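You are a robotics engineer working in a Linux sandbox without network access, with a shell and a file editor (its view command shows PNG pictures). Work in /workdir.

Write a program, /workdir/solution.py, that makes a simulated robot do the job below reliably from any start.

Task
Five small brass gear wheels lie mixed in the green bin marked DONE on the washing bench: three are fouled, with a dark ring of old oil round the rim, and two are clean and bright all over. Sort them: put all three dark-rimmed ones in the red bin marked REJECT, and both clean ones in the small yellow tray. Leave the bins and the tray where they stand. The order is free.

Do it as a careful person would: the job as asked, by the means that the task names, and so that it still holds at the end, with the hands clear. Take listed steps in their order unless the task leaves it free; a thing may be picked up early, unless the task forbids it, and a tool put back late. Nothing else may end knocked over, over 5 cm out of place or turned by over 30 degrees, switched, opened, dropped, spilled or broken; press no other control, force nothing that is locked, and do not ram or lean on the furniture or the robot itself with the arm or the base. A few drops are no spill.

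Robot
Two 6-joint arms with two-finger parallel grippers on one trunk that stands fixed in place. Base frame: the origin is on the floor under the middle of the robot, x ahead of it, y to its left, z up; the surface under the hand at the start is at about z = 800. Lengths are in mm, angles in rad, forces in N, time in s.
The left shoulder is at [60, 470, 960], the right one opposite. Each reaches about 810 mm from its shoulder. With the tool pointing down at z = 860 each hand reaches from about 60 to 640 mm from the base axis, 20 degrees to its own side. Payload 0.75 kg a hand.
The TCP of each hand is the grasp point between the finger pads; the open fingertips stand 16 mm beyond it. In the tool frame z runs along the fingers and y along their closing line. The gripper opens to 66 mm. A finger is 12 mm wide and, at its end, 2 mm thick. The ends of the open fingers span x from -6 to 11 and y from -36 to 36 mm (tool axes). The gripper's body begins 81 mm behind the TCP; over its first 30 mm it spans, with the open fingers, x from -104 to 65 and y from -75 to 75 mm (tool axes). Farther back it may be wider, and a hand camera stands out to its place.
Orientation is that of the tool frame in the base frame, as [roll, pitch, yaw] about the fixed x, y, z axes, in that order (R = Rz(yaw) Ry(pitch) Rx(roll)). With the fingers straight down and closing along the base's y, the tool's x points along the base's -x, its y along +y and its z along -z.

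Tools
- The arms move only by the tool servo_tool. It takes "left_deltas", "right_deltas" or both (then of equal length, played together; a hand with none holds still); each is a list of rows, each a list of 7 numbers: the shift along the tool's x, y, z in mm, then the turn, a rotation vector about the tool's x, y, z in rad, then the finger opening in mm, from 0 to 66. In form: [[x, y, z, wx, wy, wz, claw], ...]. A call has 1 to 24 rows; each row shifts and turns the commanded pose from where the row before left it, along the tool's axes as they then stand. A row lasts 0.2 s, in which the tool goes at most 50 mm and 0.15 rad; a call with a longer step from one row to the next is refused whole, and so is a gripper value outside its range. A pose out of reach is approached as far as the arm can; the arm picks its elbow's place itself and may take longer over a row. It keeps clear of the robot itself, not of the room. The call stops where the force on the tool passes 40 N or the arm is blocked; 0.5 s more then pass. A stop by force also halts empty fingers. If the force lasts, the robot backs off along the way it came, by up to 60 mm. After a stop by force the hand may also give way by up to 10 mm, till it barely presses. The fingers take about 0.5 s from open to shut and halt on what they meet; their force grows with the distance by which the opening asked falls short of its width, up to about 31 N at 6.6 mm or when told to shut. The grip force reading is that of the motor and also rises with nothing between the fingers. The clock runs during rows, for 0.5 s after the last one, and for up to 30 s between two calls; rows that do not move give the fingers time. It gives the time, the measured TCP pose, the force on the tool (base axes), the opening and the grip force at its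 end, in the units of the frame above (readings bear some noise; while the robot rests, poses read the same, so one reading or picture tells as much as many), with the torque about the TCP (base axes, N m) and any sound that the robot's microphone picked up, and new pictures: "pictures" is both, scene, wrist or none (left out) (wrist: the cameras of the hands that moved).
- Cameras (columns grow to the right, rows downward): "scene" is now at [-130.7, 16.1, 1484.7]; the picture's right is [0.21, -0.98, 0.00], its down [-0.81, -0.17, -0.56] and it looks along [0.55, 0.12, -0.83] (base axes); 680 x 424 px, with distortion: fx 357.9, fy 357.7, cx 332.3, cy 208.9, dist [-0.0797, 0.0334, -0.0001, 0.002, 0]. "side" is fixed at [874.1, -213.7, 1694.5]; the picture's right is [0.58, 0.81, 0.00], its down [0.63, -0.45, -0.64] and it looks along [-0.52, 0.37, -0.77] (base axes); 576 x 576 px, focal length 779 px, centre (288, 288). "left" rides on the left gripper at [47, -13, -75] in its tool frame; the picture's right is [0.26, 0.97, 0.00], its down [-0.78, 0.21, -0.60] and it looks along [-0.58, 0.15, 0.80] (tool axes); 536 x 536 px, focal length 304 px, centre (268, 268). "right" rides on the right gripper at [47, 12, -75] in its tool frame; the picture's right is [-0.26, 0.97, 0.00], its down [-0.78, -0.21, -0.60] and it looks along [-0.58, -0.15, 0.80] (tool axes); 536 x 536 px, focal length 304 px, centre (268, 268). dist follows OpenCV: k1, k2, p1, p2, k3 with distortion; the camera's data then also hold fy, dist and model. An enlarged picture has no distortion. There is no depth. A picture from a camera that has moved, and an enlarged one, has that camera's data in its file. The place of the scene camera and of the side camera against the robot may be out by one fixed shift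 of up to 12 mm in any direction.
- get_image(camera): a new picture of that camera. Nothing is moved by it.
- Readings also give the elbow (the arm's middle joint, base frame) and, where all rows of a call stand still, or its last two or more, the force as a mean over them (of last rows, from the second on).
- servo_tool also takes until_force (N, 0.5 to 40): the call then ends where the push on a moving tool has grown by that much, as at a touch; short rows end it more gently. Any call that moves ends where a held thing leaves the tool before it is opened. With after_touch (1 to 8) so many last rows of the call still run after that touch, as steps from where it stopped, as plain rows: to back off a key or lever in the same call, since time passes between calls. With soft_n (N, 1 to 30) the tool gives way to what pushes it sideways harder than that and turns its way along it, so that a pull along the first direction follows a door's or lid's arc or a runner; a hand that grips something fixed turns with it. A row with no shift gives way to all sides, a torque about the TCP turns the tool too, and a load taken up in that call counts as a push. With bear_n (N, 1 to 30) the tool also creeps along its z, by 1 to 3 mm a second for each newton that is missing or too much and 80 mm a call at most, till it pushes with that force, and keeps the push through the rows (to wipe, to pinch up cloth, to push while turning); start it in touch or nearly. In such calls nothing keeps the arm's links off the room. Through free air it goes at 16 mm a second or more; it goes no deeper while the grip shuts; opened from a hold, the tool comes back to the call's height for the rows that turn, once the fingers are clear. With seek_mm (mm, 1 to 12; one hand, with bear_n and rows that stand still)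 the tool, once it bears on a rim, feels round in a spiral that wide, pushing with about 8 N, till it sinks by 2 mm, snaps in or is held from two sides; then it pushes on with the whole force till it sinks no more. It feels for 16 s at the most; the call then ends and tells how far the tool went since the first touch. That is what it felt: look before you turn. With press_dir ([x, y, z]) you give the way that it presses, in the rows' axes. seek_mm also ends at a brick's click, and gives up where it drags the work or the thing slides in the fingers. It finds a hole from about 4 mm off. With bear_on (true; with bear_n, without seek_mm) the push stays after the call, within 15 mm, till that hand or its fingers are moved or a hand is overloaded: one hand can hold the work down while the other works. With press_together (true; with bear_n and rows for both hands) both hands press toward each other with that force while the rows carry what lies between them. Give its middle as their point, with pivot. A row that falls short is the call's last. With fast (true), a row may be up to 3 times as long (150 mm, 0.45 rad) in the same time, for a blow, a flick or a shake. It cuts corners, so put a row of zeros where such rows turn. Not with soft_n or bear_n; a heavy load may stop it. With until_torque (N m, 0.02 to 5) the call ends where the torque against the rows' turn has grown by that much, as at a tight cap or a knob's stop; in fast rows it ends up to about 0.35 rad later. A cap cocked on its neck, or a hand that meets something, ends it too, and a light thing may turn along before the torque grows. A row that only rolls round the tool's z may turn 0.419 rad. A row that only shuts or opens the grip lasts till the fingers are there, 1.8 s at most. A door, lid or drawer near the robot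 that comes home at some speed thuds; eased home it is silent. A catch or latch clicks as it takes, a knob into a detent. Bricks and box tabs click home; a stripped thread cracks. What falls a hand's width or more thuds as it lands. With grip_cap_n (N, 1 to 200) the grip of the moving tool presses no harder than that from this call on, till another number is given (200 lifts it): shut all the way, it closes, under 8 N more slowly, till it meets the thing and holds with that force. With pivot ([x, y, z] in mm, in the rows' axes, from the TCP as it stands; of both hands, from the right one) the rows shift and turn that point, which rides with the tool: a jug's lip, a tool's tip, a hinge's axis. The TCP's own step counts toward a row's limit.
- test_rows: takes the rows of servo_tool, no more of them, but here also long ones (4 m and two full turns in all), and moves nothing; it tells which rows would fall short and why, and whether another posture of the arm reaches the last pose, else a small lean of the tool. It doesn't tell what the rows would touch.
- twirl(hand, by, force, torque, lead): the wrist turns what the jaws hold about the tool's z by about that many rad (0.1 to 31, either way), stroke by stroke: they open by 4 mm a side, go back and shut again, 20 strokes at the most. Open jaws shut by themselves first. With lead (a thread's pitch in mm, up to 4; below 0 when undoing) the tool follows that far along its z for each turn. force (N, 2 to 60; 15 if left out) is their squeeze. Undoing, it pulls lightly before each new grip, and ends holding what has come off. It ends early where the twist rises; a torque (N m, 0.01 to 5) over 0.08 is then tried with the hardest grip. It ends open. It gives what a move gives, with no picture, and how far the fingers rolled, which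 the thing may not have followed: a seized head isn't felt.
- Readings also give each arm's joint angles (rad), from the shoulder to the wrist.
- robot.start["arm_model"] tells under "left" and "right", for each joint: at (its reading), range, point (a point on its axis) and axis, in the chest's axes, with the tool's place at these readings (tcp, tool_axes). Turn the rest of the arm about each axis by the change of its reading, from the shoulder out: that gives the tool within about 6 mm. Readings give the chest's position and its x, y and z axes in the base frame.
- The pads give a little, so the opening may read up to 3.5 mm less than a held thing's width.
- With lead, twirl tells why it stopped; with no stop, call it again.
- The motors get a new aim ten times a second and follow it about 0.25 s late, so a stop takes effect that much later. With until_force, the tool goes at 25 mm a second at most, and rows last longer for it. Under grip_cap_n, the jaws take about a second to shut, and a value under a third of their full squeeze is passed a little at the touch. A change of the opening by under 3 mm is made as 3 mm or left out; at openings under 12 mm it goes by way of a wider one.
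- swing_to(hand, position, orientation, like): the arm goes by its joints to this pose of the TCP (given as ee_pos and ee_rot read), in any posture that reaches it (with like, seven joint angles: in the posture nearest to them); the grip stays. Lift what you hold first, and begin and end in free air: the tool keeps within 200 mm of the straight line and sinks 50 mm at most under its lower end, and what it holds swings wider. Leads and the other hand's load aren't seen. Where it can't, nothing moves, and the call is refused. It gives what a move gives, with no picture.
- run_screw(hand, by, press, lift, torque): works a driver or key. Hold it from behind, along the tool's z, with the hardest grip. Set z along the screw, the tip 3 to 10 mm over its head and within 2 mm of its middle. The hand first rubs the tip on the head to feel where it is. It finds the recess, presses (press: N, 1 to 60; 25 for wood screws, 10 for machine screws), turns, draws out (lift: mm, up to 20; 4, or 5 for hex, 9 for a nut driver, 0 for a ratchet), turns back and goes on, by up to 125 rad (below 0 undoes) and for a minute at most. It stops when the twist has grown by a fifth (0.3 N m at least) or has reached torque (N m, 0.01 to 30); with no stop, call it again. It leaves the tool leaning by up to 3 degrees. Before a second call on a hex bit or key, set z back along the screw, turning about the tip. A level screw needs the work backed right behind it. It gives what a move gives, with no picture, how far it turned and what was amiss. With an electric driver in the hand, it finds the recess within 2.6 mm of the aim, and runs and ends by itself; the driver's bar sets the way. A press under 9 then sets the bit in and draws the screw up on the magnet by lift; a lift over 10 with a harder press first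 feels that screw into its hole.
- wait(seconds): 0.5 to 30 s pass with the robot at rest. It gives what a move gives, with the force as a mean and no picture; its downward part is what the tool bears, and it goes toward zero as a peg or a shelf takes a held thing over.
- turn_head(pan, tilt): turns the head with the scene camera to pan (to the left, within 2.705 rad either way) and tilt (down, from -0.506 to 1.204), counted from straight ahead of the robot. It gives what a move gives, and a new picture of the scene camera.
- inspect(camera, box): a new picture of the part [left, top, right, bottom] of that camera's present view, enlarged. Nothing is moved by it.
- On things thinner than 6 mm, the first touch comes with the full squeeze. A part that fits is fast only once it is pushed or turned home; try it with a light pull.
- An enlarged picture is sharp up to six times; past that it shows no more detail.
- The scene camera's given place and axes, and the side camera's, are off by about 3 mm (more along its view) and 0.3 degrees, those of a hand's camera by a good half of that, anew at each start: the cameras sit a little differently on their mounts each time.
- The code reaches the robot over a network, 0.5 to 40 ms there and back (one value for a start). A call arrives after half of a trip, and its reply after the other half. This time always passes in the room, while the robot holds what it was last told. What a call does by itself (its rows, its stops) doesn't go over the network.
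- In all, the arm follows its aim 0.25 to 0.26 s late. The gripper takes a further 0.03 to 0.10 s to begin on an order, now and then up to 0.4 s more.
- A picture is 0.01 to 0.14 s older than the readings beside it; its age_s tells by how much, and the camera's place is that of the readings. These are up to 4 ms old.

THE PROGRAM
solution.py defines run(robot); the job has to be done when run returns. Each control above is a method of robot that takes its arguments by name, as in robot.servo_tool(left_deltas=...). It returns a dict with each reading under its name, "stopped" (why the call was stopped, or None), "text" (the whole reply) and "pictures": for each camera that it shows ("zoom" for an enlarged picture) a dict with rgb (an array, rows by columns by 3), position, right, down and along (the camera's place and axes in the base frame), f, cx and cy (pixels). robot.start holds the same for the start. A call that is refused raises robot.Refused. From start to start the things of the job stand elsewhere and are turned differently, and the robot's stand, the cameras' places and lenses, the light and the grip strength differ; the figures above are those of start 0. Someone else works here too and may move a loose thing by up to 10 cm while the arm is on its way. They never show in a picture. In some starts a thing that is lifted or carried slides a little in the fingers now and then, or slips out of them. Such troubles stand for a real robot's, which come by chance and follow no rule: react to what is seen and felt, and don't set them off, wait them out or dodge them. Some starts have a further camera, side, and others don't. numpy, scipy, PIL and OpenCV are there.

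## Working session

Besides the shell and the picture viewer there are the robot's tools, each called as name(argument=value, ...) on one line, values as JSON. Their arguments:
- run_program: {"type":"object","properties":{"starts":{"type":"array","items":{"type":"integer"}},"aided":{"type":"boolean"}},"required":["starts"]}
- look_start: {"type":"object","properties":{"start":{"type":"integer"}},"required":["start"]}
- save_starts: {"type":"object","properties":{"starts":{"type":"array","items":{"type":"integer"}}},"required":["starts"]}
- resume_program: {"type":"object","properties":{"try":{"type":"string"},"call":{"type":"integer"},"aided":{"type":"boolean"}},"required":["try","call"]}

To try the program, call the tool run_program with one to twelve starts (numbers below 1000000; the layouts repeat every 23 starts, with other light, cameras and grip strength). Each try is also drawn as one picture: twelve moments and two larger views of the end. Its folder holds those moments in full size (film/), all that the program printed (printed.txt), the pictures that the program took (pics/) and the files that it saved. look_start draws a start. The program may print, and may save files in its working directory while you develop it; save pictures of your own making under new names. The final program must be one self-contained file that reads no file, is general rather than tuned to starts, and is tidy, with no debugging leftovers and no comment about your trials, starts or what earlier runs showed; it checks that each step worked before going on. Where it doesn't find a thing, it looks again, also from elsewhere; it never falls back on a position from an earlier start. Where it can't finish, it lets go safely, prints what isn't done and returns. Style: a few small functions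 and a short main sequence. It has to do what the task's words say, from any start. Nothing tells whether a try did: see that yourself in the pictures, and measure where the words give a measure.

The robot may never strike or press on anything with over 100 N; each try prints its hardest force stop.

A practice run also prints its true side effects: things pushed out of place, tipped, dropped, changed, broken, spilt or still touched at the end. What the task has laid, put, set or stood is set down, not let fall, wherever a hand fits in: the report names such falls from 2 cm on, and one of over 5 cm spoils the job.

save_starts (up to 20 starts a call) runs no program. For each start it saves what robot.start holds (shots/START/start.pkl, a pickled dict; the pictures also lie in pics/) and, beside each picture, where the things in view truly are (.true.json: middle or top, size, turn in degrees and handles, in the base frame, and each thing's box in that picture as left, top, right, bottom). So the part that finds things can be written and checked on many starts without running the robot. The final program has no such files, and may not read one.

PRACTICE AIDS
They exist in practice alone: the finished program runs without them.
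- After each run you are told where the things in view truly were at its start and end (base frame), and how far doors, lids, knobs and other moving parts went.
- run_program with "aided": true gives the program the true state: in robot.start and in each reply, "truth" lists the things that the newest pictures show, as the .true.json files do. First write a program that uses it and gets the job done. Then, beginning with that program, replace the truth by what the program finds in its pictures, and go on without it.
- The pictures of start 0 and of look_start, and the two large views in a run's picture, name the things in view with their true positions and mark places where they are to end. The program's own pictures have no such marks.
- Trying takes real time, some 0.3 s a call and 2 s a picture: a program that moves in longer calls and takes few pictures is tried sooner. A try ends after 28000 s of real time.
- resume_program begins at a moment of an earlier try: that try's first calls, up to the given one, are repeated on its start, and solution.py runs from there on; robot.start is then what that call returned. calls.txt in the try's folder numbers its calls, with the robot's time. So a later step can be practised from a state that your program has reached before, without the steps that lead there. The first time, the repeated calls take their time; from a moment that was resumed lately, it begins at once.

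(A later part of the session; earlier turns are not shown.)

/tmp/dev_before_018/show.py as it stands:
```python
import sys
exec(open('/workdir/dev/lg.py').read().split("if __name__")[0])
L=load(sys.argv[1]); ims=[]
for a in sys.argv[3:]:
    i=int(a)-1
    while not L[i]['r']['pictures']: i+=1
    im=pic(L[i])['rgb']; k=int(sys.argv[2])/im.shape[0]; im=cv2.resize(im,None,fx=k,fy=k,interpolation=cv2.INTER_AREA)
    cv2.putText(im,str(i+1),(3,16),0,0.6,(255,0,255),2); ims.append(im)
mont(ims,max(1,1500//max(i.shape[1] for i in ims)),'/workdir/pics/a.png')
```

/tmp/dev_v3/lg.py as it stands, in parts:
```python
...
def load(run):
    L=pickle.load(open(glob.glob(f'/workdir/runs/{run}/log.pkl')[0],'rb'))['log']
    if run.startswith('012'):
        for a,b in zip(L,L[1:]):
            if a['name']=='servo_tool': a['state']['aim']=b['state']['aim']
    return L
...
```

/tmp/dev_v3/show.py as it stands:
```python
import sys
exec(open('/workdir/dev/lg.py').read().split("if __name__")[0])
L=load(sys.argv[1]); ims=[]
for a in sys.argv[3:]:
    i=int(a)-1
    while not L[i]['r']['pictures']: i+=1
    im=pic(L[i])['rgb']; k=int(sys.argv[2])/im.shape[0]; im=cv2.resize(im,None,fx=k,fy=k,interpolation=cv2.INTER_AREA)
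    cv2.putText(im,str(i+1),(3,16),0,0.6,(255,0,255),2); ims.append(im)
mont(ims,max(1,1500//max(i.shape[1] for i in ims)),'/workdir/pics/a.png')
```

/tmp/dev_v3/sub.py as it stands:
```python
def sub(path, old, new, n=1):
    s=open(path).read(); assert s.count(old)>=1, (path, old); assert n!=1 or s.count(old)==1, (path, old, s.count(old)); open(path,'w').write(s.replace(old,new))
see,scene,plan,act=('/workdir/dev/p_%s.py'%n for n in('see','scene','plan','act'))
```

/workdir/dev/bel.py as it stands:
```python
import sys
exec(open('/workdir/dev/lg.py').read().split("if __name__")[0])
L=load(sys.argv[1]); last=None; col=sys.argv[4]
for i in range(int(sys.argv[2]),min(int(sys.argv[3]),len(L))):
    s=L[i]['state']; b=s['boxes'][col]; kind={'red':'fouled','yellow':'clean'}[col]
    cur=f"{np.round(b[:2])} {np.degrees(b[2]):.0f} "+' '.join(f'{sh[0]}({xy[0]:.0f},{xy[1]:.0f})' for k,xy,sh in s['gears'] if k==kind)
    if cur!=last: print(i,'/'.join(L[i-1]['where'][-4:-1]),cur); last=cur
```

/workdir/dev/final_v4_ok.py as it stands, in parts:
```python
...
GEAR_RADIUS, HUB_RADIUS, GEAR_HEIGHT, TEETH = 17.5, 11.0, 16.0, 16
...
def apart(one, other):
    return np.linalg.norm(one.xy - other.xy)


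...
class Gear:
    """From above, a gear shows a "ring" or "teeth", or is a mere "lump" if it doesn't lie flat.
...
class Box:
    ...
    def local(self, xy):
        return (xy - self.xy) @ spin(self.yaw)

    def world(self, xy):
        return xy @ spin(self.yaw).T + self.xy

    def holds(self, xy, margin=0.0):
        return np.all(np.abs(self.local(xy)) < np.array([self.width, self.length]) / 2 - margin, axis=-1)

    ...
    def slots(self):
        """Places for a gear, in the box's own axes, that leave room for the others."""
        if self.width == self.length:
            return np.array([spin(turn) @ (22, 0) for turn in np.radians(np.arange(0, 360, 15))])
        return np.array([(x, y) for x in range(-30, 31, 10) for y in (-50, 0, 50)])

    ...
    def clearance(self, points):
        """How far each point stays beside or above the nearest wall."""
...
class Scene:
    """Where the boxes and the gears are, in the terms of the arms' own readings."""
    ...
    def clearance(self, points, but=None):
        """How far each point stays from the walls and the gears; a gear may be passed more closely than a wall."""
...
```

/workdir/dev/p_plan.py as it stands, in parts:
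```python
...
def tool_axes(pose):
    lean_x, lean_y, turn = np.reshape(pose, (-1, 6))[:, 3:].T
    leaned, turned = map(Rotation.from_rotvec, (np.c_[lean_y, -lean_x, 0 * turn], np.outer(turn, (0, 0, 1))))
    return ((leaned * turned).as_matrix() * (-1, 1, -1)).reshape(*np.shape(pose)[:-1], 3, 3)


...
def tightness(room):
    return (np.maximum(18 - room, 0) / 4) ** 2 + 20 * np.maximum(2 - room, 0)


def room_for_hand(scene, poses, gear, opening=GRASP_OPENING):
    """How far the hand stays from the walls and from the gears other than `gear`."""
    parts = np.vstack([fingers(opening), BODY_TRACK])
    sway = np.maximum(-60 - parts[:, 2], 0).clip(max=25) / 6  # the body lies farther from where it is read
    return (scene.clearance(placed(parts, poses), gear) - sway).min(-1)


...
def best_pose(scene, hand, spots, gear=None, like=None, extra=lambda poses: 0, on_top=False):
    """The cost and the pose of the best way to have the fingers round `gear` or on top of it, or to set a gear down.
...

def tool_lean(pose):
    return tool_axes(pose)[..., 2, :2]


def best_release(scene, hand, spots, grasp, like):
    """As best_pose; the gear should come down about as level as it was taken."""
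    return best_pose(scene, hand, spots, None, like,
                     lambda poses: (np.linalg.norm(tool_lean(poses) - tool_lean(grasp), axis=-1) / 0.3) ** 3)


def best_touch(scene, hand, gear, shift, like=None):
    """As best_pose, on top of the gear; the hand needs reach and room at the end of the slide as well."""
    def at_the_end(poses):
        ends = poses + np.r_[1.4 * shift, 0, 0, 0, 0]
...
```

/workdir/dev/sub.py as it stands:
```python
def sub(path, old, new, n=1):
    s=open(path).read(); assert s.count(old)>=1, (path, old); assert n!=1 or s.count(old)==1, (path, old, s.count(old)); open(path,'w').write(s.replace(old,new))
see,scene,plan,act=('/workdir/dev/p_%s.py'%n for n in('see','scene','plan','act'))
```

run_program(starts=[247,224,245,251,230])

```text
start 247: the program ran to its end; ended at 240 s after 155 calls; force stops 0; side effects: none; picture: runs/037_start247/film.png
truly, at the start (base frame, mm): oily pinion middle [455.0, -218.0, 812.0], turned 90.0 degrees; inspection reject bin top [431.0, 55.0, 804.0], turned -164.0 degrees; oily pinion middle [405.0, -188.0, 812.0], turned 90.0 degrees; oily pinion middle [505.0, -248.0, 812.0], turned 90.0 degrees; brass pinion middle [405.0, -248.0, 812.0], turned 90.0 degrees; first kit tray top [516.0, -458.0, 803.0], turned 113.0 degrees; brass pinion middle [505.0, -188.0, 812.0], turned 90.0 degrees; parts bin middle [431.0, 55.0, 835.0], turned -164.0 degrees; drying cabinet door middle [628.0, -361.0, 1000.0], turned to 0.0 degrees (shut 0.0, open 110.0); drying heat dial middle [636.0, -605.0, 1025.0], turned to 0.0 degrees (shut 0.0, open 120.0); kit tray middle [516.0, -458.0, 820.0], turned 111.0 degrees; parts bin middle [455.0, -218.0, 845.0], turned -90.0 degrees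; ultrasonic cleaner power switch middle [686.0, 30.0, 957.0], turned to 0.0 degrees (shut 0.0, open 90.0); wash button middle [692.0, 145.0, 962.0], slid to -0.0 (shut 0.0, open 4.0); washing bench first drawer middle [498.0, 70.0, 676.0], slid to 0.0 (shut 0.0, open 331.0); wash time dial middle [686.0, 90.0, 882.0], turned to 0.0 degrees (shut 0.0, open 60.0)
truly, at the end (base frame, mm): oily pinion middle [404.0, 56.0, 812.0], turned 101.0 degrees; inspection reject bin top [427.0, 54.0, 804.0], turned -163.0 degrees; oily pinion middle [438.0, -5.0, 812.0], turned 84.0 degrees; oily pinion middle [449.0, 65.0, 812.0], turned 179.0 degrees; brass pinion middle [495.0, -454.0, 811.0], turned 49.0 degrees; first kit tray top [516.0, -458.0, 803.0], turned 113.0 degrees; brass pinion middle [526.0, -471.0, 819.0], turned -170.0 degrees; kit tray middle [516.0, -458.0, 820.0], turned 111.0 degrees; drying heat dial middle [636.0, -605.0, 1025.0], turned to 0.0 degrees (shut 0.0, open 120.0); drying cabinet power switch middle [636.0, -715.0, 1025.0], turned to 0.0 degrees (shut 0.0, open 90.0); side panel middle [505.0, 840.0, 815.0], turned -90.0 degrees
truly, parts that move: drying cabinet door turns from 0 (shut) to 110 (open) degrees: 0 at the start, 0 to 0 on the way, 0 at the end; drying heat dial turns from 0 (shut) to 120 (open) degrees: 0 at the start, 0 to 0 on the way, 0 at the end; ultrasonic cleaner power switch turns from 0 (shut) to 90 (open) degrees: 0 at the start, 0 to 0 on the way, 0 at the end; wash button slides from 0 (shut) to 4 (open) mm: -0 at the start, -0 to -0 on the way, -0 at the end; washing bench first drawer slides from 0 (shut) to 331 (open) mm: 0 at the start, 0 to 0 on the way, 0 at the end; wash time dial turns from 0 (shut)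 to 60 (open) degrees: 0 at the start, 0 to 0 on the way, 0 at the end; drying cabinet power switch turns from 0 (shut) to 90 (open) degrees: 0 at the start, 0 to 0 on the way, 0 at the end; washing bench second drawer slides from 0 (shut) to 331 (open) mm: 0 at the start, 0 to 0 on the way, 0 at the end
6 right clean [ 396. -252.] -> yellow 
26 right fouled [ 399. -195.] -> red 
49 right fouled [ 444. -233.] -> red 
71 right fouled [ 493. -260.] -> red 
91 right clean [ 495. -209.] -> yellow 
Trouble: the clean gear isn't seen where it was set down.
Done: 3 of 3 fouled gears are in the red box.
Not done: 1 of 2 clean gears are in the yellow box.

start 224: the program ran to its end; ended at 402 s after 255 calls; force stops 1, the hardest at 41 N; side effects: none; picture: runs/037_start224/film.png
truly, at the start (base frame, mm): oily pinion middle [455.0, -218.0, 812.0], turned 90.0 degrees; inspection reject bin top [431.0, 55.0, 804.0], turned -164.0 degrees; oily pinion middle [405.0, -188.0, 812.0], turned 90.0 degrees; oily pinion middle [505.0, -248.0, 812.0], turned 90.0 degrees; brass pinion middle [405.0, -248.0, 812.0], turned 90.0 degrees; first kit tray top [516.0, -458.0, 803.0], turned 113.0 degrees; brass pinion middle [505.0, -188.0, 812.0], turned 90.0 degrees; parts bin middle [431.0, 55.0, 835.0], turned -164.0 degrees; drying cabinet door middle [628.0, -361.0, 1000.0], turned to 0.0 degrees (shut 0.0, open 110.0); kit tray middle [516.0, -458.0, 820.0], turned 111.0 degrees; parts bin middle [455.0, -218.0, 845.0], turned -90.0 degrees; drying heat dial middle [636.0, -605.0, 1025.0], turned to 0.0 degrees (shut 0.0, open 120.0); ultrasonic cleaner power switch middle [686.0, 30.0, 957.0], turned to 0.0 degrees (shut 0.0, open 90.0);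 drying cabinet power switch middle [636.0, -715.0, 1025.0], turned to 0.0 degrees (shut 0.0, open 90.0); wash button middle [692.0, 145.0, 962.0], slid to -0.0 (shut 0.0, open 4.0); washing bench first drawer middle [498.0, 70.0, 676.0], slid to 0.0 (shut 0.0, open 331.0)
truly, at the end (base frame, mm): oily pinion middle [400.0, 50.0, 812.0], turned 151.0 degrees; inspection reject bin top [428.0, 54.0, 804.0], turned -163.0 degrees; oily pinion middle [433.0, 5.0, 812.0], turned 135.0 degrees; oily pinion middle [443.0, 61.0, 812.0], turned 93.0 degrees; brass pinion middle [525.0, -444.0, 811.0], turned 9.0 degrees; first kit tray top [513.0, -457.0, 803.0], turned 114.0 degrees; brass pinion middle [488.0, -457.0, 811.0], turned -114.0 degrees; kit tray middle [513.0, -457.0, 820.0], turned 113.0 degrees; drying heat dial middle [636.0, -605.0, 1025.0], turned to 0.0 degrees (shut 0.0, open 120.0); drying cabinet power switch middle [636.0, -715.0, 1025.0], turned to 0.0 degrees (shut 0.0, open 90.0); side panel middle [505.0, 840.0, 815.0], turned -90.0 degrees
truly, parts that move: drying cabinet door turns from 0 (shut) to 110 (open) degrees: 0 at the start, 0 to 0 on the way, 0 at the end; drying heat dial turns from 0 (shut) to 120 (open) degrees: 0 at the start, 0 to 0 on the way, 0 at the end; ultrasonic cleaner power switch turns from 0 (shut) to 90 (open) degrees: 0 at the start, 0 to 0 on the way, 0 at the end; drying cabinet power switch turns from 0 (shut) to 90 (open) degrees: 0 at the start, 0 to 0 on the way, 0 at the end; wash button slides from 0 (shut) to 4 (open) mm: -0 at the start, -0 to -0 on the way, -0 at the end; washing bench first drawer slides from 0 (shut) to 331 (open) mm: 0 at the start, 0 to 0 on the way, 0 at the end; wash time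 dial turns from 0 (shut) to 60 (open) degrees: 0 at the start, 0 to 0 on the way, 0 at the end; washing bench second drawer slides from 0 (shut) to 331 (open) mm: 0 at the start, 0 to 0 on the way, 0 at the end
6 right clean [ 399. -245.] -> yellow 
Trouble: the clean gear has moved.
17 right fouled [ 390. -192.] -> red 
   STOP call 28 stopped in row 7 (right hand): the held thing left the tool; the commanded pose is now the measured one
Trouble: the gear slipped out of the right hand.
34 right clean [ 492. -195.] -> yellow 
65 right fouled [ 449. -230.] -> red 
92 right fouled [ 384. -203.] -> red 
112 right fouled [ 502. -264.] -> red 
   STOP call 132 stopped in row 7 (right hand): the held thing left the tool; the commanded pose is now the measured one
Trouble: the gear slipped out of the right hand.
138 right fouled [ 470. -261.] -> red 
   STOP call 147 stopped in row 9 (right hand): the held thing left the tool; the commanded pose is now the measured one
Trouble: the gear slipped out of the right hand.
153 right fouled [ 387. -242.] -> red 
173 right clean [ 362. -280.] -> yellow 
   slide right 173 teeth 0
   slid to [ 346. -289.]
188 right clean [ 346. -289.] -> yellow 
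   slide right 188 teeth 0
   slid to [ 388. -240.]
204 right clean [ 388. -240.] -> yellow 
   STOP call 214 stopped in row 1 (right hand): the force on the tool passed its limit at 41 N (the readings are from after the stop); the commanded pose is now the me
Trouble: the right hand missed the gear.
221 right clean [ 387. -260.] -> yellow 
Done: 3 of 3 fouled gears are in the red box.
Done: 2 of 2 clean gears are in the yellow box.

start 245: the program ran to its end; ended at 264 s after 149 calls; force stops 0; side effects: none; picture: runs/037_start245/film.png
truly, at the start (base frame, mm): oily pinion middle [455.0, -151.0, 812.0], turned 90.0 degrees; inspection reject bin top [399.0, 107.0, 804.0], turned 129.0 degrees; oily pinion middle [405.0, -121.0, 812.0], turned 90.0 degrees; oily pinion middle [505.0, -181.0, 812.0], turned 90.0 degrees; brass pinion middle [405.0, -181.0, 812.0], turned 90.0 degrees; first kit tray top [449.0, -411.0, 803.0], turned 107.0 degrees; brass pinion middle [505.0, -121.0, 812.0], turned 90.0 degrees; parts bin middle [399.0, 107.0, 835.0], turned 129.0 degrees; parts bin middle [455.0, -151.0, 845.0], turned -90.0 degrees; drying cabinet door middle [628.0, -311.0, 1000.0], turned to 0.0 degrees (shut 0.0, open 110.0); kit tray middle [449.0, -411.0, 820.0], turned 105.0 degrees; ultrasonic cleaner power switch middle [686.0, 80.0, 957.0], turned to 0.0 degrees (shut 0.0, open 90.0); drying heat dial middle [637.0, -555.0, 1025.0], turned to 0.0 degrees (shut 0.0, open 120.0); washing bench first drawer middle [498.0, 120.0, 676.0], slid to 0.0 (shut 0.0, open 331.0)
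truly, at the end (base frame, mm): oily pinion middle [353.0, 88.0, 812.0], turned 11.0 degrees; inspection reject bin top [392.0, 108.0, 804.0], turned 126.0 degrees; oily pinion middle [400.0, 94.0, 812.0], turned -55.0 degrees; oily pinion middle [376.0, 142.0, 812.0], turned -137.0 degrees; brass pinion middle [450.0, -418.0, 811.0], turned 126.0 degrees; first kit tray top [449.0, -408.0, 803.0], turned 107.0 degrees; brass pinion middle [438.0, -375.0, 811.0], turned 134.0 degrees; kit tray middle [449.0, -408.0, 820.0], turned 105.0 degrees; drying heat dial middle [637.0, -555.0, 1025.0], turned to 0.0 degrees (shut 0.0, open 120.0); drying cabinet power switch middle [636.0, -665.0, 1025.0], turned to 0.0 degrees (shut 0.0, open 90.0); sponge middle [430.0, -880.0, 816.0]
truly, parts that move: drying cabinet door turns from 0 (shut) to 110 (open) degrees: 0 at the start, 0 to 0 on the way, 0 at the end; ultrasonic cleaner power switch turns from 0 (shut) to 90 (open) degrees: 0 at the start, 0 to 0 on the way, 0 at the end; drying heat dial turns from 0 (shut) to 120 (open) degrees: 0 at the start, 0 to 0 on the way, 0 at the end; washing bench first drawer slides from 0 (shut) to 331 (open) mm: 0 at the start, 0 to 0 on the way, 0 at the end; drying cabinet power switch turns from 0 (shut) to 90 (open) degrees: 0 at the start, 0 to 0 on the way, 0 at the end; wash time dial turns from 0 (shut) to 60 (open) degrees: 0 at the start, 0 to 0 on the way, 0 at the end; washing bench second drawer slides from 0 (shut) to 331 (open) mm: 0 at the start, 0 to 0 on the way, 0 at the end; wash button slides from 0 (shut) to 4 (open) mm: -0 at the start, -0 to -0 on the way, -0 at the end
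6 right clean [ 406. -175.] -> yellow 
25 right fouled [ 404. -119.] -> red 
Trouble: the right hand missed the gear.
42 right fouled [ 450. -150.] -> red 
62 right clean [ 505. -113.] -> yellow 
84 right fouled [ 504. -181.] -> red 
108 right fouled [ 359. -203.] -> red 
   slide right 108 ring 0
   slid to [ 375. -181.]
120 right fouled [ 375. -181.] -> red 
Done: 3 of 3 fouled gears are in the red box.
Done: 2 of 2 clean gears are in the yellow box.

start 251: the program ran to its end; ended at 337 s after 192 calls; force stops 0; side effects: none; picture: runs/037_start251/film.png
truly, at the start (base frame, mm): oily pinion middle [405.0, -88.0, 812.0], turned 90.0 degrees; inspection reject bin top [373.0, 165.0, 804.0], turned -85.0 degrees; oily pinion middle [355.0, -58.0, 812.0], turned 90.0 degrees; oily pinion middle [455.0, -118.0, 812.0], turned 90.0 degrees; brass pinion middle [355.0, -118.0, 812.0], turned 90.0 degrees; first kit tray top [446.0, -269.0, 803.0], turned -103.0 degrees; brass pinion middle [455.0, -58.0, 812.0], turned 90.0 degrees; drying cabinet door middle [578.0, -261.0, 1000.0], turned to 0.0 degrees (shut 0.0, open 110.0); kit tray middle [446.0, -269.0, 820.0], turned -105.0 degrees; parts bin middle [373.0, 165.0, 835.0], turned -85.0 degrees; parts bin middle [405.0, -88.0, 845.0], turned -90.0 degrees; drying heat dial middle [586.0, -505.0, 1025.0], turned to 0.0 degrees (shut 0.0, open 120.0); ultrasonic cleaner power switch middle [636.0, 130.0, 957.0], turned to 0.0 degrees (shut 0.0, open 90.0); wash time dial middle [636.0, 190.0, 882.0], turned to 0.0 degrees (shut 0.0, open 60.0); wash button middle [642.0, 245.0, 962.0], slid to -0.0 (shut 0.0, open 4.0); washing bench first drawer middle [448.0, 170.0, 676.0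], slid to 0.0 (shut 0.0, open 331.0)
truly, at the end (base frame, mm): oily pinion middle [372.0, 170.0, 812.0], turned 74.0 degrees; inspection reject bin top [373.0, 165.0, 804.0], turned -86.0 degrees; oily pinion middle [325.0, 163.0, 812.0], turned 32.0 degrees; oily pinion middle [423.0, 175.0, 812.0], turned 134.0 degrees; brass pinion middle [476.0, -257.0, 811.0], turned 97.0 degrees; first kit tray top [447.0, -268.0, 803.0], turned -102.0 degrees; brass pinion middle [438.0, -274.0, 811.0], turned 102.0 degrees; drying cabinet power switch middle [586.0, -615.0, 1025.0], turned to 0.0 degrees (shut 0.0, open 90.0); sponge middle [380.0, -830.0, 816.0]; drying heat dial middle [586.0, -505.0, 1025.0], turned to 0.0 degrees (shut 0.0, open 120.0); washing bench second drawer middle [448.0, -670.0, 676.0], slid to 0.0 (shut 0.0, open 331.0)
truly, parts that move: drying cabinet door turns from 0 (shut) to 110 (open) degrees: 0 at the start, 0 to 0 on the way, 0 at the end; drying heat dial turns from 0 (shut) to 120 (open) degrees: 0 at the start, 0 to 0 on the way, 0 at the end; ultrasonic cleaner power switch turns from 0 (shut) to 90 (open) degrees: 0 at the start, 0 to 0 on the way, 0 at the end; wash time dial turns from 0 (shut) to 60 (open) degrees: 0 at the start, 0 to 0 on the way, 0 at the end; wash button slides from 0 (shut) to 4 (open) mm: -0 at the start, -0 to -0 on the way, -0 at the end; washing bench first drawer slides from 0 (shut) to 331 (open) mm: 0 at the start, 0 to 0 on the way, 0 at the end; washing bench second drawer slides from 0 (shut) to 331 (open) mm: 0 at the start, 0 to 0 on the way, 0 at the end; drying cabinet power switch turns from 0 (shut) to 90 (open) degrees: 0 at the start, 0 to 0 on the way, 0 at the end
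6 right clean [ 351. -114.] -> yellow 
Trouble: the clean gear has moved.
17 right clean [443. -45.] -> yellow 
38 left fouled [405. -88.] -> red 
61 left fouled [360. -60.] -> red 
83 right fouled [ 454. -110.] -> green [354. -36.]
123 left fouled [356. -32.] -> red 
145 right clean [ 312. -106.] -> yellow 
   slide right 146 teeth 0
   slid to [ 299. -100.]
159 right clean [ 299. -100.] -> yellow 
Done: 3 of 3 fouled gears are in the red box.
Done: 2 of 2 clean gears are in the yellow box.

start 230: the program ran to its end; ended at 315 s after 196 calls; force stops 0; side effects: none; picture: runs/037_start230/film.png
truly, at the start (base frame, mm): oily pinion middle [455.0, 131.0, 812.0], turned 90.0 degrees; inspection reject bin top [452.0, 396.0, 804.0], turned 132.0 degrees; oily pinion middle [405.0, 161.0, 812.0], turned 90.0 degrees; oily pinion middle [505.0, 101.0, 812.0], turned 90.0 degrees; brass pinion middle [405.0, 101.0, 812.0], turned 90.0 degrees; first kit tray top [411.0, -170.0, 803.0], turned -11.0 degrees; brass pinion middle [505.0, 161.0, 812.0], turned 90.0 degrees; kit tray middle [411.0, -170.0, 820.0], turned -13.0 degrees; parts bin middle [455.0, 131.0, 845.0], turned -90.0 degrees; parts bin middle [452.0, 396.0, 835.0], turned 132.0 degrees; ultrasonic cleaner power switch middle [686.0, 80.0, 957.0], turned to 0.0 degrees (shut 0.0, open 90.0); wash button middle [692.0, 195.0, 962.0], slid to -0.0 (shut 0.0, open 4.0)
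truly, at the end (base frame, mm): oily pinion middle [453.0, 383.0, 812.0], turned 63.0 degrees; inspection reject bin top [452.0, 396.0, 804.0], turned 132.0 degrees; oily pinion middle [415.0, 357.0, 812.0], turned 69.0 degrees; oily pinion middle [474.0, 432.0, 812.0], turned 108.0 degrees; brass pinion middle [423.0, -178.0, 811.0], turned -147.0 degrees; first kit tray top [411.0, -170.0, 803.0], turned -11.0 degrees; brass pinion middle [377.0, -168.0, 811.0], turned 89.0 degrees; parts bin middle [452.0, 396.0, 835.0], turned 132.0 degrees; drying heat dial middle [636.0, -555.0, 1025.0], turned to 0.0 degrees (shut 0.0, open 120.0); drying cabinet power switch middle [636.0, -665.0, 1025.0], turned to 0.0 degrees (shut 0.0, open 90.0); sponge middle [430.0, -880.0, 816.0]
truly, parts that move: ultrasonic cleaner power switch turns from 0 (shut) to 90 (open) degrees: 0 at the start, 0 to 0 on the way, 0 at the end; wash button slides from 0 (shut) to 4 (open) mm: -0 at the start, -0 to -0 on the way, -0 at the end; drying heat dial turns from 0 (shut) to 120 (open) degrees: 0 at the start, 0 to 0 on the way, 0 at the end; drying cabinet power switch turns from 0 (shut) to 90 (open) degrees: 0 at the start, 0 to 0 on the way, 0 at the end; wash time dial turns from 0 (shut) to 60 (open) degrees: 0 at the start, 0 to 0 on the way, 0 at the end; washing bench first drawer slides from 0 (shut) to 331 (open) mm: 0 at the start, 0 to 0 on the way, 0 at the end; cleaner lid turns from 0 (shut) to 100 (open) degrees: -0 at the start, -0 to -0 on the way, -0 at the end; drying cabinet door turns from 0 (shut) to 110 (open) degrees: 0 at the start, 0 to 0 on the way, 0 at the end
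6 left fouled [459. 131.] -> red 
30 left fouled [402. 156.] -> red 
48 left fouled [501.  92.] -> red 
69 left clean [399.  93.] -> green [376. -48.]
90 right clean [380. -50.] -> yellow 
   STOP call 101 stopped in row 7 (right hand): the held thing left the tool; the commanded pose is now the measured one
Trouble: the gear slipped out of the right hand.
107 right clean [364. -83.] -> yellow 
129 left clean [507. 160.] -> green [378. -48.]
161 right clean [380. -49.] -> yellow 
Done: 3 of 3 fouled gears are in the red box.
Done: 2 of 2 clean gears are in the yellow box.
```

```bash
cd /workdir && python3 dev/bel.py 037_start247 5 200 yellow; python3 dev/lg.py 037_start247 16 26 | cut -c1-170;  python3 dev/lg.py 037_start247 98 116 | cut -c1-170; python3 dev/show.py 037_start247 400 99 104 107 112 118 121
```

```text
5 run/take_stock/survey [ 511. -464.] 20 
6 run/take_stock/survey [ 511. -464.] 20 t(496,-191) t(396,-252)
8 hover/look/look_at_gears [ 506. -466.] 20 t(491,-193) t(392,-249)
10 look_closely/look/look_at_gears [ 512. -467.] 20 t(498,-194) t(401,-255)
13 try_move/carry/pick_up [ 512. -467.] 20 t(498,-194) t(406,-257)
14 carry/pick_up/set_opening [ 512. -467.] 20 t(498,-194)
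17 carry/put_down/hover [ 512. -467.] 108 t(498,-194)
18 hover/look/look_at_box [ 509. -453.] 108 t(498,-194)
21 put_down/look/look_at_box [ 512. -458.] 107 t(498,-194)
22 put_down/lower/move [ 512. -458.] 107 t(498,-194) t(504,-457)
26 put_down/look/look_at_box [ 512. -451.] 107 t(498,-194) t(494,-445)
29 hover/look/look_at_gears [ 509. -451.] 107 t(495,-201) t(491,-445)
31 look_closely/look/look_at_gears [ 509. -454.] 107 t(496,-209) t(491,-448)
51 hover/look/look_at_gears [ 508. -453.] 107 t(495,-208) t(490,-447)
53 look_closely/look/look_at_gears [ 508. -454.] 107 t(495,-209) t(491,-448)
73 hover/look/look_at_gears [ 508. -453.] 107 t(495,-208) t(490,-447)
76 look_closely/look/look_at_gears [ 508. -454.] 107 t(495,-209) t(491,-447)
93 hover/look/look_at_gears [ 508. -453.] 107 t(495,-208) t(491,-447)
95 look_closely/look/look_at_gears [ 509. -453.] 107 t(501,-198) t(492,-447)
98 try_move/carry/pick_up [ 509. -453.] 107 t(505,-199) t(492,-447)
99 carry/pick_up/set_opening [ 509. -453.] 107 t(492,-447)
102 carry/put_down/hover [ 509. -469.] 110 t(491,-464)
103 hover/look/look_at_box [ 504. -462.] 109 t(486,-457)
106 put_down/look/look_at_box [ 508. -465.] 106 t(490,-458)
109 put_down/lower/move [ 508. -465.] 106 t(490,-458) t(527,-481)
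113 put_down/look/look_at_box [ 506. -459.] 105 t(485,-452)
115 run/take_stock/survey [ 509. -470.] 108 t(488,-463)
118 run/take_stock/survey [ 509. -470.] 108 t(484,-464)
120 run/take_stock/peek [ 509. -470.] 108 t(489,-441)
128 run/take_stock/survey [ 508. -473.] 109 t(487,-444)
134 run/take_stock/survey [ 508. -473.] 109 t(484,-468)
142 run/take_stock/survey [ 513. -468.] 17 t(488,-462)
148 run/take_stock/survey [ 513. -468.] 17 t(487,-463)
16 r put_down/hover/travel n7 aim[ 498. -464.  958.] [   5.    7. -152.] s461 err[-14. -15.   0.] F[-17.   2.  -5.] 18 w35.6
17 turn_head put_down/hover/scene_picture
18 get_image put_down/hover/look/look_at_box/picture
19 r put_down/hover/travel n1 aim[ 499. -453.  958.] [   4.    6. -147.] s466 err[-11. -15.   0.] F[-18.   0.  -6.] 19 w35.6
20 r put_down n7 aim[ 499. -453.  858.] [   4.    6. -147.] s437 err[ 1. -5.  5.] F[ 3. -1.  6.] 6 w35.6
21 get_image put_down/look/look_at_box/picture
22 r put_down/lower n5 aim[ 499. -457.  808.] [   4.    6. -147.] s430 err[ 5. -0.  7.] F[4. 1. 7.] 8 w35.6
23 r put_down/set_opening n3 aim[ 499. -457.  808.] [   4.    6. -147.] s430 err[4. 0. 5.] F[-0.  1.  4.] 4 w42.5
24 r put_down/rise n9 aim[ 499. -457.  958.] [   4.    6. -147.] s467 err[-10. -12. -15.] F[ -1.   1. -10.] 10 w42.5
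25 r put_down/set_opening n3 aim[ 499. -457.  958.] [   4.    6. -147.] s467 err[-10. -14. -13.] F[ 5. -0. -6.] 7 w65.9
26 get_image put_down/look/look_at_box/picture
98 get_image pick_up/picture
99 r pick_up/set_opening n3 aim[ 501. -195.  810.] [10. 11. 58.] s471 err[ 1. -1.  4.] F[-17. -10.   6.] 21 w35.3
100 r hover/travel/rise n9 aim[ 501. -195.  958.] [10. 11. 58.] s478 err[-27. -26. -23.] F[ -1.  -1. -10.] 10 w35.3
101 r put_down/hover/travel n13 aim[ 530. -462.  958.] [ 21.  -6. 139.] s395 err[-51.  19. -10.] F[17.  3.  2.] 18 w35.3
102 turn_head put_down/hover/scene_picture
103 get_image put_down/hover/look/look_at_box/picture
104 r put_down/hover/travel n3 aim[ 521. -476.  958.] [ 16. -10. 141.] s417 err[-41.  23.  -1.] F[-16.  -4.  -6.] 17 w35.3
105 r put_down n7 aim[ 521. -476.  858.] [ 16. -10. 141.] s406 err[-8.  8.  5.] F[1. 1. 5.] 5 w35.3
106 get_image put_down/look/look_at_box/picture
107 r put_down/lower n1 aim[ 521. -480.  858.] [ 16. -10. 141.] s406 err[-7.  8.  4.] F[1. 1. 5.] 5 w35.3
108 r put_down/lower n5 aim[ 521. -480.  808.] [ 16. -10. 141.] s406 err[ 5. -1. 11.] F[-2. -2. 11.] 11 w34.2
109 r put_down/lower n1 aim[ 521. -480.  804.] [ 16. -10. 141.] s406 err[ 6. -1. 12.] F[-1. -1. 12.] 12 w34.2
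110 r put_down/set_opening n3 aim[ 521. -480.  804.] [ 16. -10. 141.] s406 err[4. 0. 5.] F[-2. -1.  5.] 5 w42.1
111 r put_down/rise n9 aim[ 521. -480.  958.] [ 16. -10. 141.] s416 err[-41.  22. -15.] F[ -2.  -0. -10.] 10 w42.1
112 r put_down/set_opening n3 aim[ 521. -480.  958.] [ 16. -10. 141.] s416 err[-41.  23. -13.] F[ 6.  0. -6.] 9 w65.9
113 get_image put_down/look/look_at_box/picture
114 r take_turn/park/travel n22 aim[ 230. -600. 1050.] [0. 0. 0.] s369 err[ 1.  2. -7.] F[  2.   0. -10.] 10 w65.9
115 turn_head take_stock/survey/scene_picture
116 inspect take_stock/survey/zoom_on
```

View /workdir/pics/a.png

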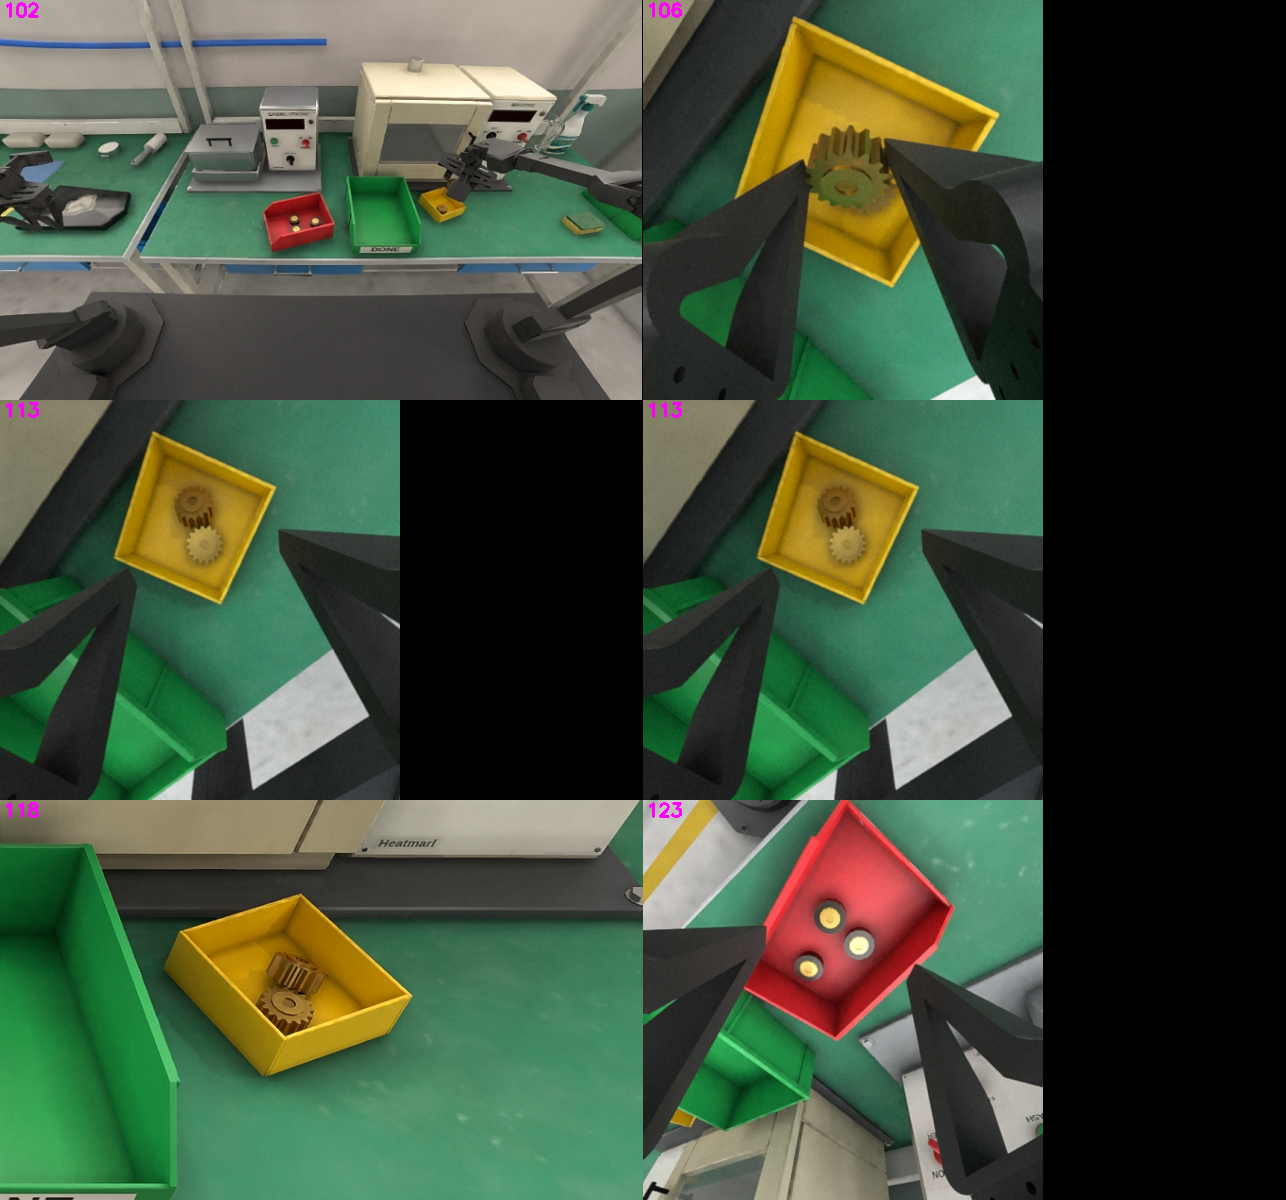

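```bash
cd /workdir && cp dev/p_plan.py /tmp/p_plan_old.py && python3 - <<'EOF'
exec(open('/workdir/dev/sub.py').read())
sub(plan,'''def tool_lean(pose):
    return tool_axes(pose)[..., 2, :2]


def best_release(scene, hand, spots, grasp, like):
    """As best_pose; the gear should come down about as level as it was taken."""
    return best_pose(scene, hand, spots, None, like,
                     lambda poses: (np.linalg.norm(tool_lean(poses) - tool_lean(grasp), axis=-1) / 0.3) ** 3)
''','''def best_release(scene, hand, spots, grasp, like):
    """As best_pose; the gear should come down about level, and it needs room on its high side to tip flat."""
    def tipping(poses):
        slant = (tool_axes(poses) @ tool_axes(grasp)[2]) * (1, 1, 0)
        room = scene.clearance(poses[:, :3] * (1, 1, 0) - 14 * slant) - GEAR_RADIUS
        return (np.linalg.norm(slant, axis=1) / 0.28) ** 3 + tightness(room)

    return best_pose(scene, hand, spots, None, like, tipping)
''')
EOF
grep -n tool_lean dev/p_*.py; cat > dev/rel.py <<'EOF'
import sys
exec(open('/workdir/dev/lg.py').read().split("if __name__")[0])
new=best_release
def old(scene, hand, spots, grasp, like):
    tl=lambda p: tool_axes(p)[...,2,:2]
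    return best_pose(scene, hand, spots, None, like, lambda poses: (np.linalg.norm(tl(poses) - tl(grasp), axis=-1) / 0.3) ** 3)
for pat in sys.argv[1:]:
  for d in sorted(glob.glob(f'/workdir/runs/{pat}')):
    run=d.split('/')[-1]; L=load(run); grasp=None
    for i,e in enumerate(L):
        if e['name']!='servo_tool': continue
        h='left' if 'left_deltas' in e['args'] else 'right'; s=e['state']
        if 'pick_up' in e['where'] and 'set_opening' in e['where']: grasp=s['aim'][h]
        if e['where'][-4:-1]==['put_down','move','play'] or e['where'][-4:]==['put_down','move','play','call']:
            sc=Scene(); sc.back=s['back']
            for c,b in s['boxes'].items(): sc.boxes[c].xy,sc.boxes[c].yaw=np.array(b[:2]),b[2]
            sc.gears=[Gear(k,xy,sh) for k,xy,sh in s['gears']]
            y=sc.boxes['yellow']; inside=[g for g in sc.gears if y.holds(g.xy)]
            if not y.holds(s['aim'][h][:2]): continue
            out=[]
            for f in (old,new):
                c,p=f(sc,h,y.world(y.slots()),grasp,s['aim'][h]); sl=(tool_axes(p)@tool_axes(grasp)[2])[:2]
                land=p[:2]-14*sl
                out.append(f"c{c:5.1f} tilt{np.degrees(np.arcsin(np.linalg.norm(sl))):3.0f} gap{min([np.linalg.norm(land-g.xy)-35 for g in inside]+[99]):3.0f} wall{34.5-abs(y.local(land)).max():3.0f} hand{room_for_hand(sc,p[None],None,42)[0]:3.0f}")
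            print(run,i,' | '.join(out))
EOF
python3 dev/rel.py '037_*' '036_*' '034_*'
```

```text
(no output)
```

```bash
cd /workdir && sed -i "s/if e\['where'\]\[-4:-1\]==.*/if '\/'.join(e['where']).count('put_down\/move'):/" dev/rel.py && python3 dev/rel.py '037_*' '036_*' '034_*'
```

```text
037_start224 56 c  8.7 tilt 22 gap 99 wall 22 hand 12 | c  8.5 tilt 22 gap 99 wall 23 hand 10
037_start224 233 c 13.5 tilt 22 gap 15 wall  8 hand 10 | c 18.4 tilt 19 gap 11 wall 12 hand 11
037_start230 121 c  1.8 tilt  3 gap 99 wall 17 hand 13 | c  1.9 tilt  1 gap 99 wall 17 hand 13
037_start230 175 c  8.0 tilt  2 gap  7 wall  9 hand 12 | c 14.1 tilt  4 gap  7 wall  9 hand 11
037_start245 18 c  2.0 tilt  1 gap 99 wall 20 hand 14 | c  1.8 tilt  0 gap 99 wall 18 hand 14
037_start245 75 c 18.8 tilt  6 gap -1 wall  6 hand 10 | c 44.6 tilt 22 gap  6 wall  6 hand  5
037_start247 19 c  4.7 tilt  5 gap 99 wall 21 hand 10 | c  5.7 tilt  9 gap 99 wall 26 hand 12
037_start247 104 c 24.1 tilt 33 gap 12 wall 10 hand  8 | c 31.6 tilt 32 gap 13 wall 10 hand  6
037_start251 29 c  4.7 tilt 13 gap 99 wall 17 hand 12 | c  6.1 tilt 15 gap 99 wall 22 hand 12
037_start251 178 c 32.7 tilt 28 gap  9 wall  4 hand  4 | c 42.6 tilt 28 gap  6 wall  7 hand  8
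036_start247 18 c  5.7 tilt  6 gap 99 wall 21 hand 10 | c  6.1 tilt 11 gap 99 wall 25 hand 10
036_start247 123 c 35.3 tilt 27 gap 12 wall 11 hand  4 | c 38.6 tilt 25 gap 10 wall 12 hand  4
034_start224 20 c  6.1 tilt  6 gap 99 wall 19 hand 10 | c  5.5 tilt  7 gap 99 wall 22 hand 11
034_start224 91 c 17.9 tilt 16 gap 13 wall 12 hand  4 | c 19.6 tilt 10 gap 12 wall 14 hand  6
034_start225 19 c  2.5 tilt  2 gap 99 wall 18 hand 13 | c  3.1 tilt  3 gap 99 wall 16 hand 13
034_start225 43 c  7.6 tilt 15 gap  4 wall 14 hand 12 | c 13.1 tilt  3 gap  7 wall 11 hand 11
034_start226 84 c  8.4 tilt  8 gap 99 wall 17 hand  9 | c  7.7 tilt  8 gap 99 wall 23 hand  9
034_start226 106 c 24.1 tilt 21 gap 14 wall  8 hand  5 | c 25.8 tilt 19 gap 14 wall 16 hand  6
034_start227 81 c  4.2 tilt 18 gap 99 wall 20 hand 12 | c  4.2 tilt 16 gap 99 wall 20 hand 12
034_start227 165 c 12.4 tilt  8 gap  3 wall 10 hand 10 | c 18.2 tilt  9 gap 10 wall 12 hand  6
034_start228 37 c  5.5 tilt 12 gap 99 wall 15 hand 10 | c  6.5 tilt 17 gap 99 wall 24 hand 12
034_start228 178 c 16.5 tilt 17 gap 12 wall  8 hand  9 | c 20.4 tilt 17 gap  9 wall 12 hand  9
034_start229 124 c 24.9 tilt 27 gap 99 wall 22 hand  5 | c 25.5 tilt 26 gap 99 wall 21 hand  5
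034_start229 173 c 30.7 tilt 36 gap 19 wall 15 hand  7 | c 34.6 tilt 36 gap 17 wall 18 hand  7
034_start230 126 c  2.1 tilt  3 gap 99 wall 19 hand 12 | c  1.9 tilt  4 gap 99 wall 19 hand 13
034_start230 183 c 11.0 tilt 13 gap  8 wall  5 hand 11 | c 20.0 tilt 10 gap  5 wall  7 hand 11
034_start231 18 c  6.1 tilt 10 gap 99 wall 21 hand 12 | c  6.2 tilt 10 gap 99 wall 25 hand 12
034_start231 64 c 11.0 tilt  7 gap  9 wall 10 hand  9 | c 14.9 tilt 10 gap 10 wall 10 hand  9
034_start232 102 c 21.5 tilt 20 gap 99 wall 21 hand  4 | c 21.8 tilt 19 gap 99 wall 20 hand  5
034_start232 158 c 46.9 tilt 32 gap  9 wall  3 hand  2 | c 56.5 tilt 39 gap  8 wall 10 hand  6
034_start233 151 c  1.8 tilt  6 gap 99 wall 21 hand 13 | c  1.7 tilt  7 gap 99 wall 18 hand 14
034_start233 198 c  5.9 tilt 11 gap 11 wall  9 hand 12 | c 10.3 tilt  9 gap  9 wall 10 hand 12
034_start234 20 c  2.8 tilt  4 gap 99 wall 22 hand 12 | c  2.3 tilt  2 gap 99 wall 24 hand 13
034_start234 68 c 10.7 tilt  6 gap  4 wall 10 hand 10 | c 17.0 tilt  1 gap  5 wall  9 hand 11
034_start240 58 c  3.7 tilt 18 gap 99 wall 24 hand 12 | c  4.2 tilt 18 gap 99 wall 20 hand 12
034_start240 171 c  7.8 tilt 12 gap  5 wall 14 hand 11 | c 13.2 tilt  1 gap 11 wall 15 hand  7
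```

```bash
cd /workdir && cp /tmp/p_plan_old.py dev/p_plan.py && cat > dev/rel2.py <<'EOF'
import sys
exec(open('/workdir/dev/lg.py').read().split("if __name__")[0])
from multiprocessing import Pool
def rel(scene, hand, spots, grasp, like, R, k):
    mid=spots.mean(0)
    return best_pose(scene, hand, spots, None, like, lambda poses: (np.linalg.norm(tool_lean(poses) - tool_lean(grasp), axis=-1) / 0.3) ** 3
        + (np.maximum(R-np.linalg.norm(poses[:,:2]-mid,axis=1),0)/k)**2)
cases=[]
for pat in sys.argv[1:]:
  for d in sorted(glob.glob(f'/workdir/runs/{pat}')):
    run=d.split('/')[-1]; L=load(run); grasp=None; got=[]
    for i,e in enumerate(L):
        if e['name']!='servo_tool': continue
        h='left' if 'left_deltas' in e['args'] else 'right'; s=e['state']
        if 'pick_up' in e['where'] and 'set_opening' in e['where']: grasp=s['aim'][h]
        if '/'.join(e['where']).count('put_down/move') and np.linalg.norm(s['aim'][h][:2]-s['boxes']['yellow'][:2])<55: got.append((h,grasp,s))
    if len(got)==2: cases.append((run,got))
def one(a):
    (run,got),(R,k,both)=a
    s=got[0][2]; sc=Scene(); sc.back=s['back']
    for c,b in s['boxes'].items(): sc.boxes[c].xy,sc.boxes[c].yaw=np.array(b[:2]),b[2]
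    y=sc.boxes['yellow']; out=[]
    for n,(h,grasp,_) in enumerate(got):
        c,p=rel(sc,h,y.world(y.slots()),grasp,grasp,R if both or n==0 else 0,k)
        out+=[c,np.linalg.norm(y.local(p[:2])),34.5-abs(y.local(p[:2])).max(),room_for_hand(sc,p[None],None,42)[0]]
        sc.gears.append(Gear('clean',p[:2]))
    return out+[apart(*sc.gears)-35]
with Pool(4) as P:
    for v in [(0,4,0),(26,3,0),(26,3,1),(28,2.5,0),(30,3,0),(30,3,1)]:
        A=np.array(P.map(one,[(c,v) for c in cases])); print(v,'   c1 r1 wall1 hand1 c2 r2 wall2 hand2 gap\n  mean',A.mean(0),'\n  min ',A.min(0),'\n  max ',A.max(0))
EOF
OMP_NUM_THREADS=1 python3 dev/rel2.py '037_*' '036_*' '034_*'
```

```text
(0, 4, 0)    c1 r1 wall1 hand1 c2 r2 wall2 hand2 gap
  mean [ 7.4 16.7 18.5 10.6 18.6 25.1 10.6  9.3  6.4] 
  min  [ 2.3 14.5 16.4  3.7  8.4 22.   8.7  4.4  4.1] 
  max  [27.3 18.4 22.7 13.4 51.3 28.8 17.8 12.1  9.7]
(26, 3, 0)    c1 r1 wall1 hand1 c2 r2 wall2 hand2 gap
  mean [11.3 22.3 12.9 10.2 15.1 22.7 12.7  9.6  8.8] 
  min  [ 6.5 20.2 11.2  3.2  5.2 21.1 10.8  4.1  3.8] 
  max  [30.  24.1 15.7 12.5 45.9 26.3 14.8 12.5 10.2]
(26, 3, 1)    c1 r1 wall1 hand1 c2 r2 wall2 hand2 gap
  mean [11.3 22.3 12.9 10.2 16.3 23.7 12.4  9.5  9.2] 
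  min  [ 6.5 20.2 11.2  3.2  7.1 21.4  9.8  5.7  6.5] 
  max  [30.  24.1 15.7 12.5 49.3 27.5 18.1 12.4 11.5]
(28, 2.5, 0)    c1 r1 wall1 hand1 c2 r2 wall2 hand2 gap
  mean [14.  24.3 11.1  9.5 13.6 22.2 13.5  9.4  9.8] 
  min  [ 9.3 23.4  9.9  3.4  4.2 20.  12.5  3.3  7.1] 
  max  [32.9 25.3 13.1 12.1 41.8 25.4 15.  12.8 12. ]
(30, 3, 0)    c1 r1 wall1 hand1 c2 r2 wall2 hand2 gap
  mean [15.3 24.7 10.8  9.8 13.8 22.2 14.1  9.4  9.9] 
  min  [10.  23.1  8.9  4.3  4.3 20.  11.9  2.   3.5] 
  max  [33.6 26.3 16.  12.3 47.3 26.3 16.1 12.9 11.2]
(30, 3, 1)    c1 r1 wall1 hand1 c2 r2 wall2 hand2 gap
  mean [15.3 24.7 10.8  9.8 18.7 25.1 11.6  9.  12.4] 
  min  [10.  23.1  8.9  4.3 10.7 23.8 10.1  2.1  3.9] 
  max  [33.6 26.3 16.  12.3 50.7 26.9 14.9 12.2 15. ]
```

```bash
cd /workdir && python3 - <<'EOF'
exec(open('/workdir/dev/sub.py').read())
sub(plan,'''    """As best_pose; the gear should come down about as level as it was taken."""
    return best_pose(scene, hand, spots, None, like,
                     lambda poses: (np.linalg.norm(tool_lean(poses) - tool_lean(grasp), axis=-1) / 0.3) ** 3)
''','''    """As best_pose; the gear should come down about as level as it was taken, and leave room in the small tray."""
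    def awkwardness(poses):
        tilt = np.linalg.norm(tool_lean(poses) - tool_lean(grasp), axis=-1)
        off_middle = np.linalg.norm(poses[:, :2] - scene.boxes["yellow"].xy, axis=-1)
        return (tilt / 0.3) ** 3 + (np.clip(28.5 - off_middle, 0, 13) / 3) ** 2

    return best_pose(scene, hand, spots, None, like, awkwardness)
''')
EOF
./build.sh; python3 dev/lg.py 037_start224 204 222 | cut -c1-190; python3 dev/show.py 037_start224 400 204 206 208 212 218 223
```

```text
204 get_image slide_free/slide_free/look/look_at_gears/picture
205 r approach/hover/travel n8 aim[ 388. -240.  958.] [  1.  -2. -45.] s453 err[ -1.   3. -15.] F[15. 11.  1.] 19 w51.6
206 get_image approach/hover/look/look_at_gears/picture
207 r pick_up/look_closely n7 aim[ 388. -240.  854.] [ -0.  -1. -47.] s416 err[0. 1. 0.] F[4. 3. 6.] 8 w51.6
208 get_image pick_up/look_closely/look/look_at_gears/picture
209 r pick_up/lower n3 aim[ 393. -258.  854.] [ -0.  -1. -47.] s410 err[-2.  0. -7.] F[9. 6. 1.] 11 w51.6
210 r pick_up/lower n5 aim[ 395. -257.  804.] [ -0.  -1. -47.] s403 err[-0.  0.  7.] F[-0.  0. 20.] 20 w52.6
211 r pick_up/lower n1 aim[ 393. -257.  803.] [ -0.  -1. -47.] s401 err[2. 1. 8.] F[ 4.  3. 24.] 24 w52.8
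212 r pick_up/lower n1 aim[ 391. -258.  803.] [ -0.  -1. -47.] s399 err[4. 1. 8.] F[ 8.  4. 24.] 25 w52.2
213 get_image pick_up/picture
214 r pick_up/set_opening n3 aim[ 391. -258.  803.] [ -0.  -1. -47.] s399 err[ 1. -1.  8.] F[-6. -3. -2.] 7 w40.6 STOP
    stopped in row 1 (right hand): the force on the tool passed its limit at 41 N (the readings are from after the stop); the commanded pose is now the measured one
215 r pick_up/set_opening n3 aim[ 392. -259.  811.] [  0.  -1. -47.] s400 err[-0. -0. -0.] F[-2. -1. -0.] 3 w50.6
216 r park/travel/rise n9 aim[ 392. -259.  958.] [  0.  -1. -47.] s447 err[ -2.  -1. -12.] F[ -0.  -1. -10.] 10 w50.6
217 r take_turn/park/travel n11 aim[ 230. -600. 1050.] [0. 0. 0.] s369 err[-4.  3. -5.] F[ -4.   4. -10.] 12 w50.6
218 turn_head take_stock/survey/scene_picture
219 inspect take_stock/survey/zoom_on
220 inspect take_stock/survey/zoom_on
221 inspect take_stock/survey/zoom_on
222 r approach/hover/travel n13 aim[ 387. -260.  958.] [ -0.  -0. -82.] s443 err[-1. -2.  2.] F[-14. -10.  -5.] 18 w50.6
```

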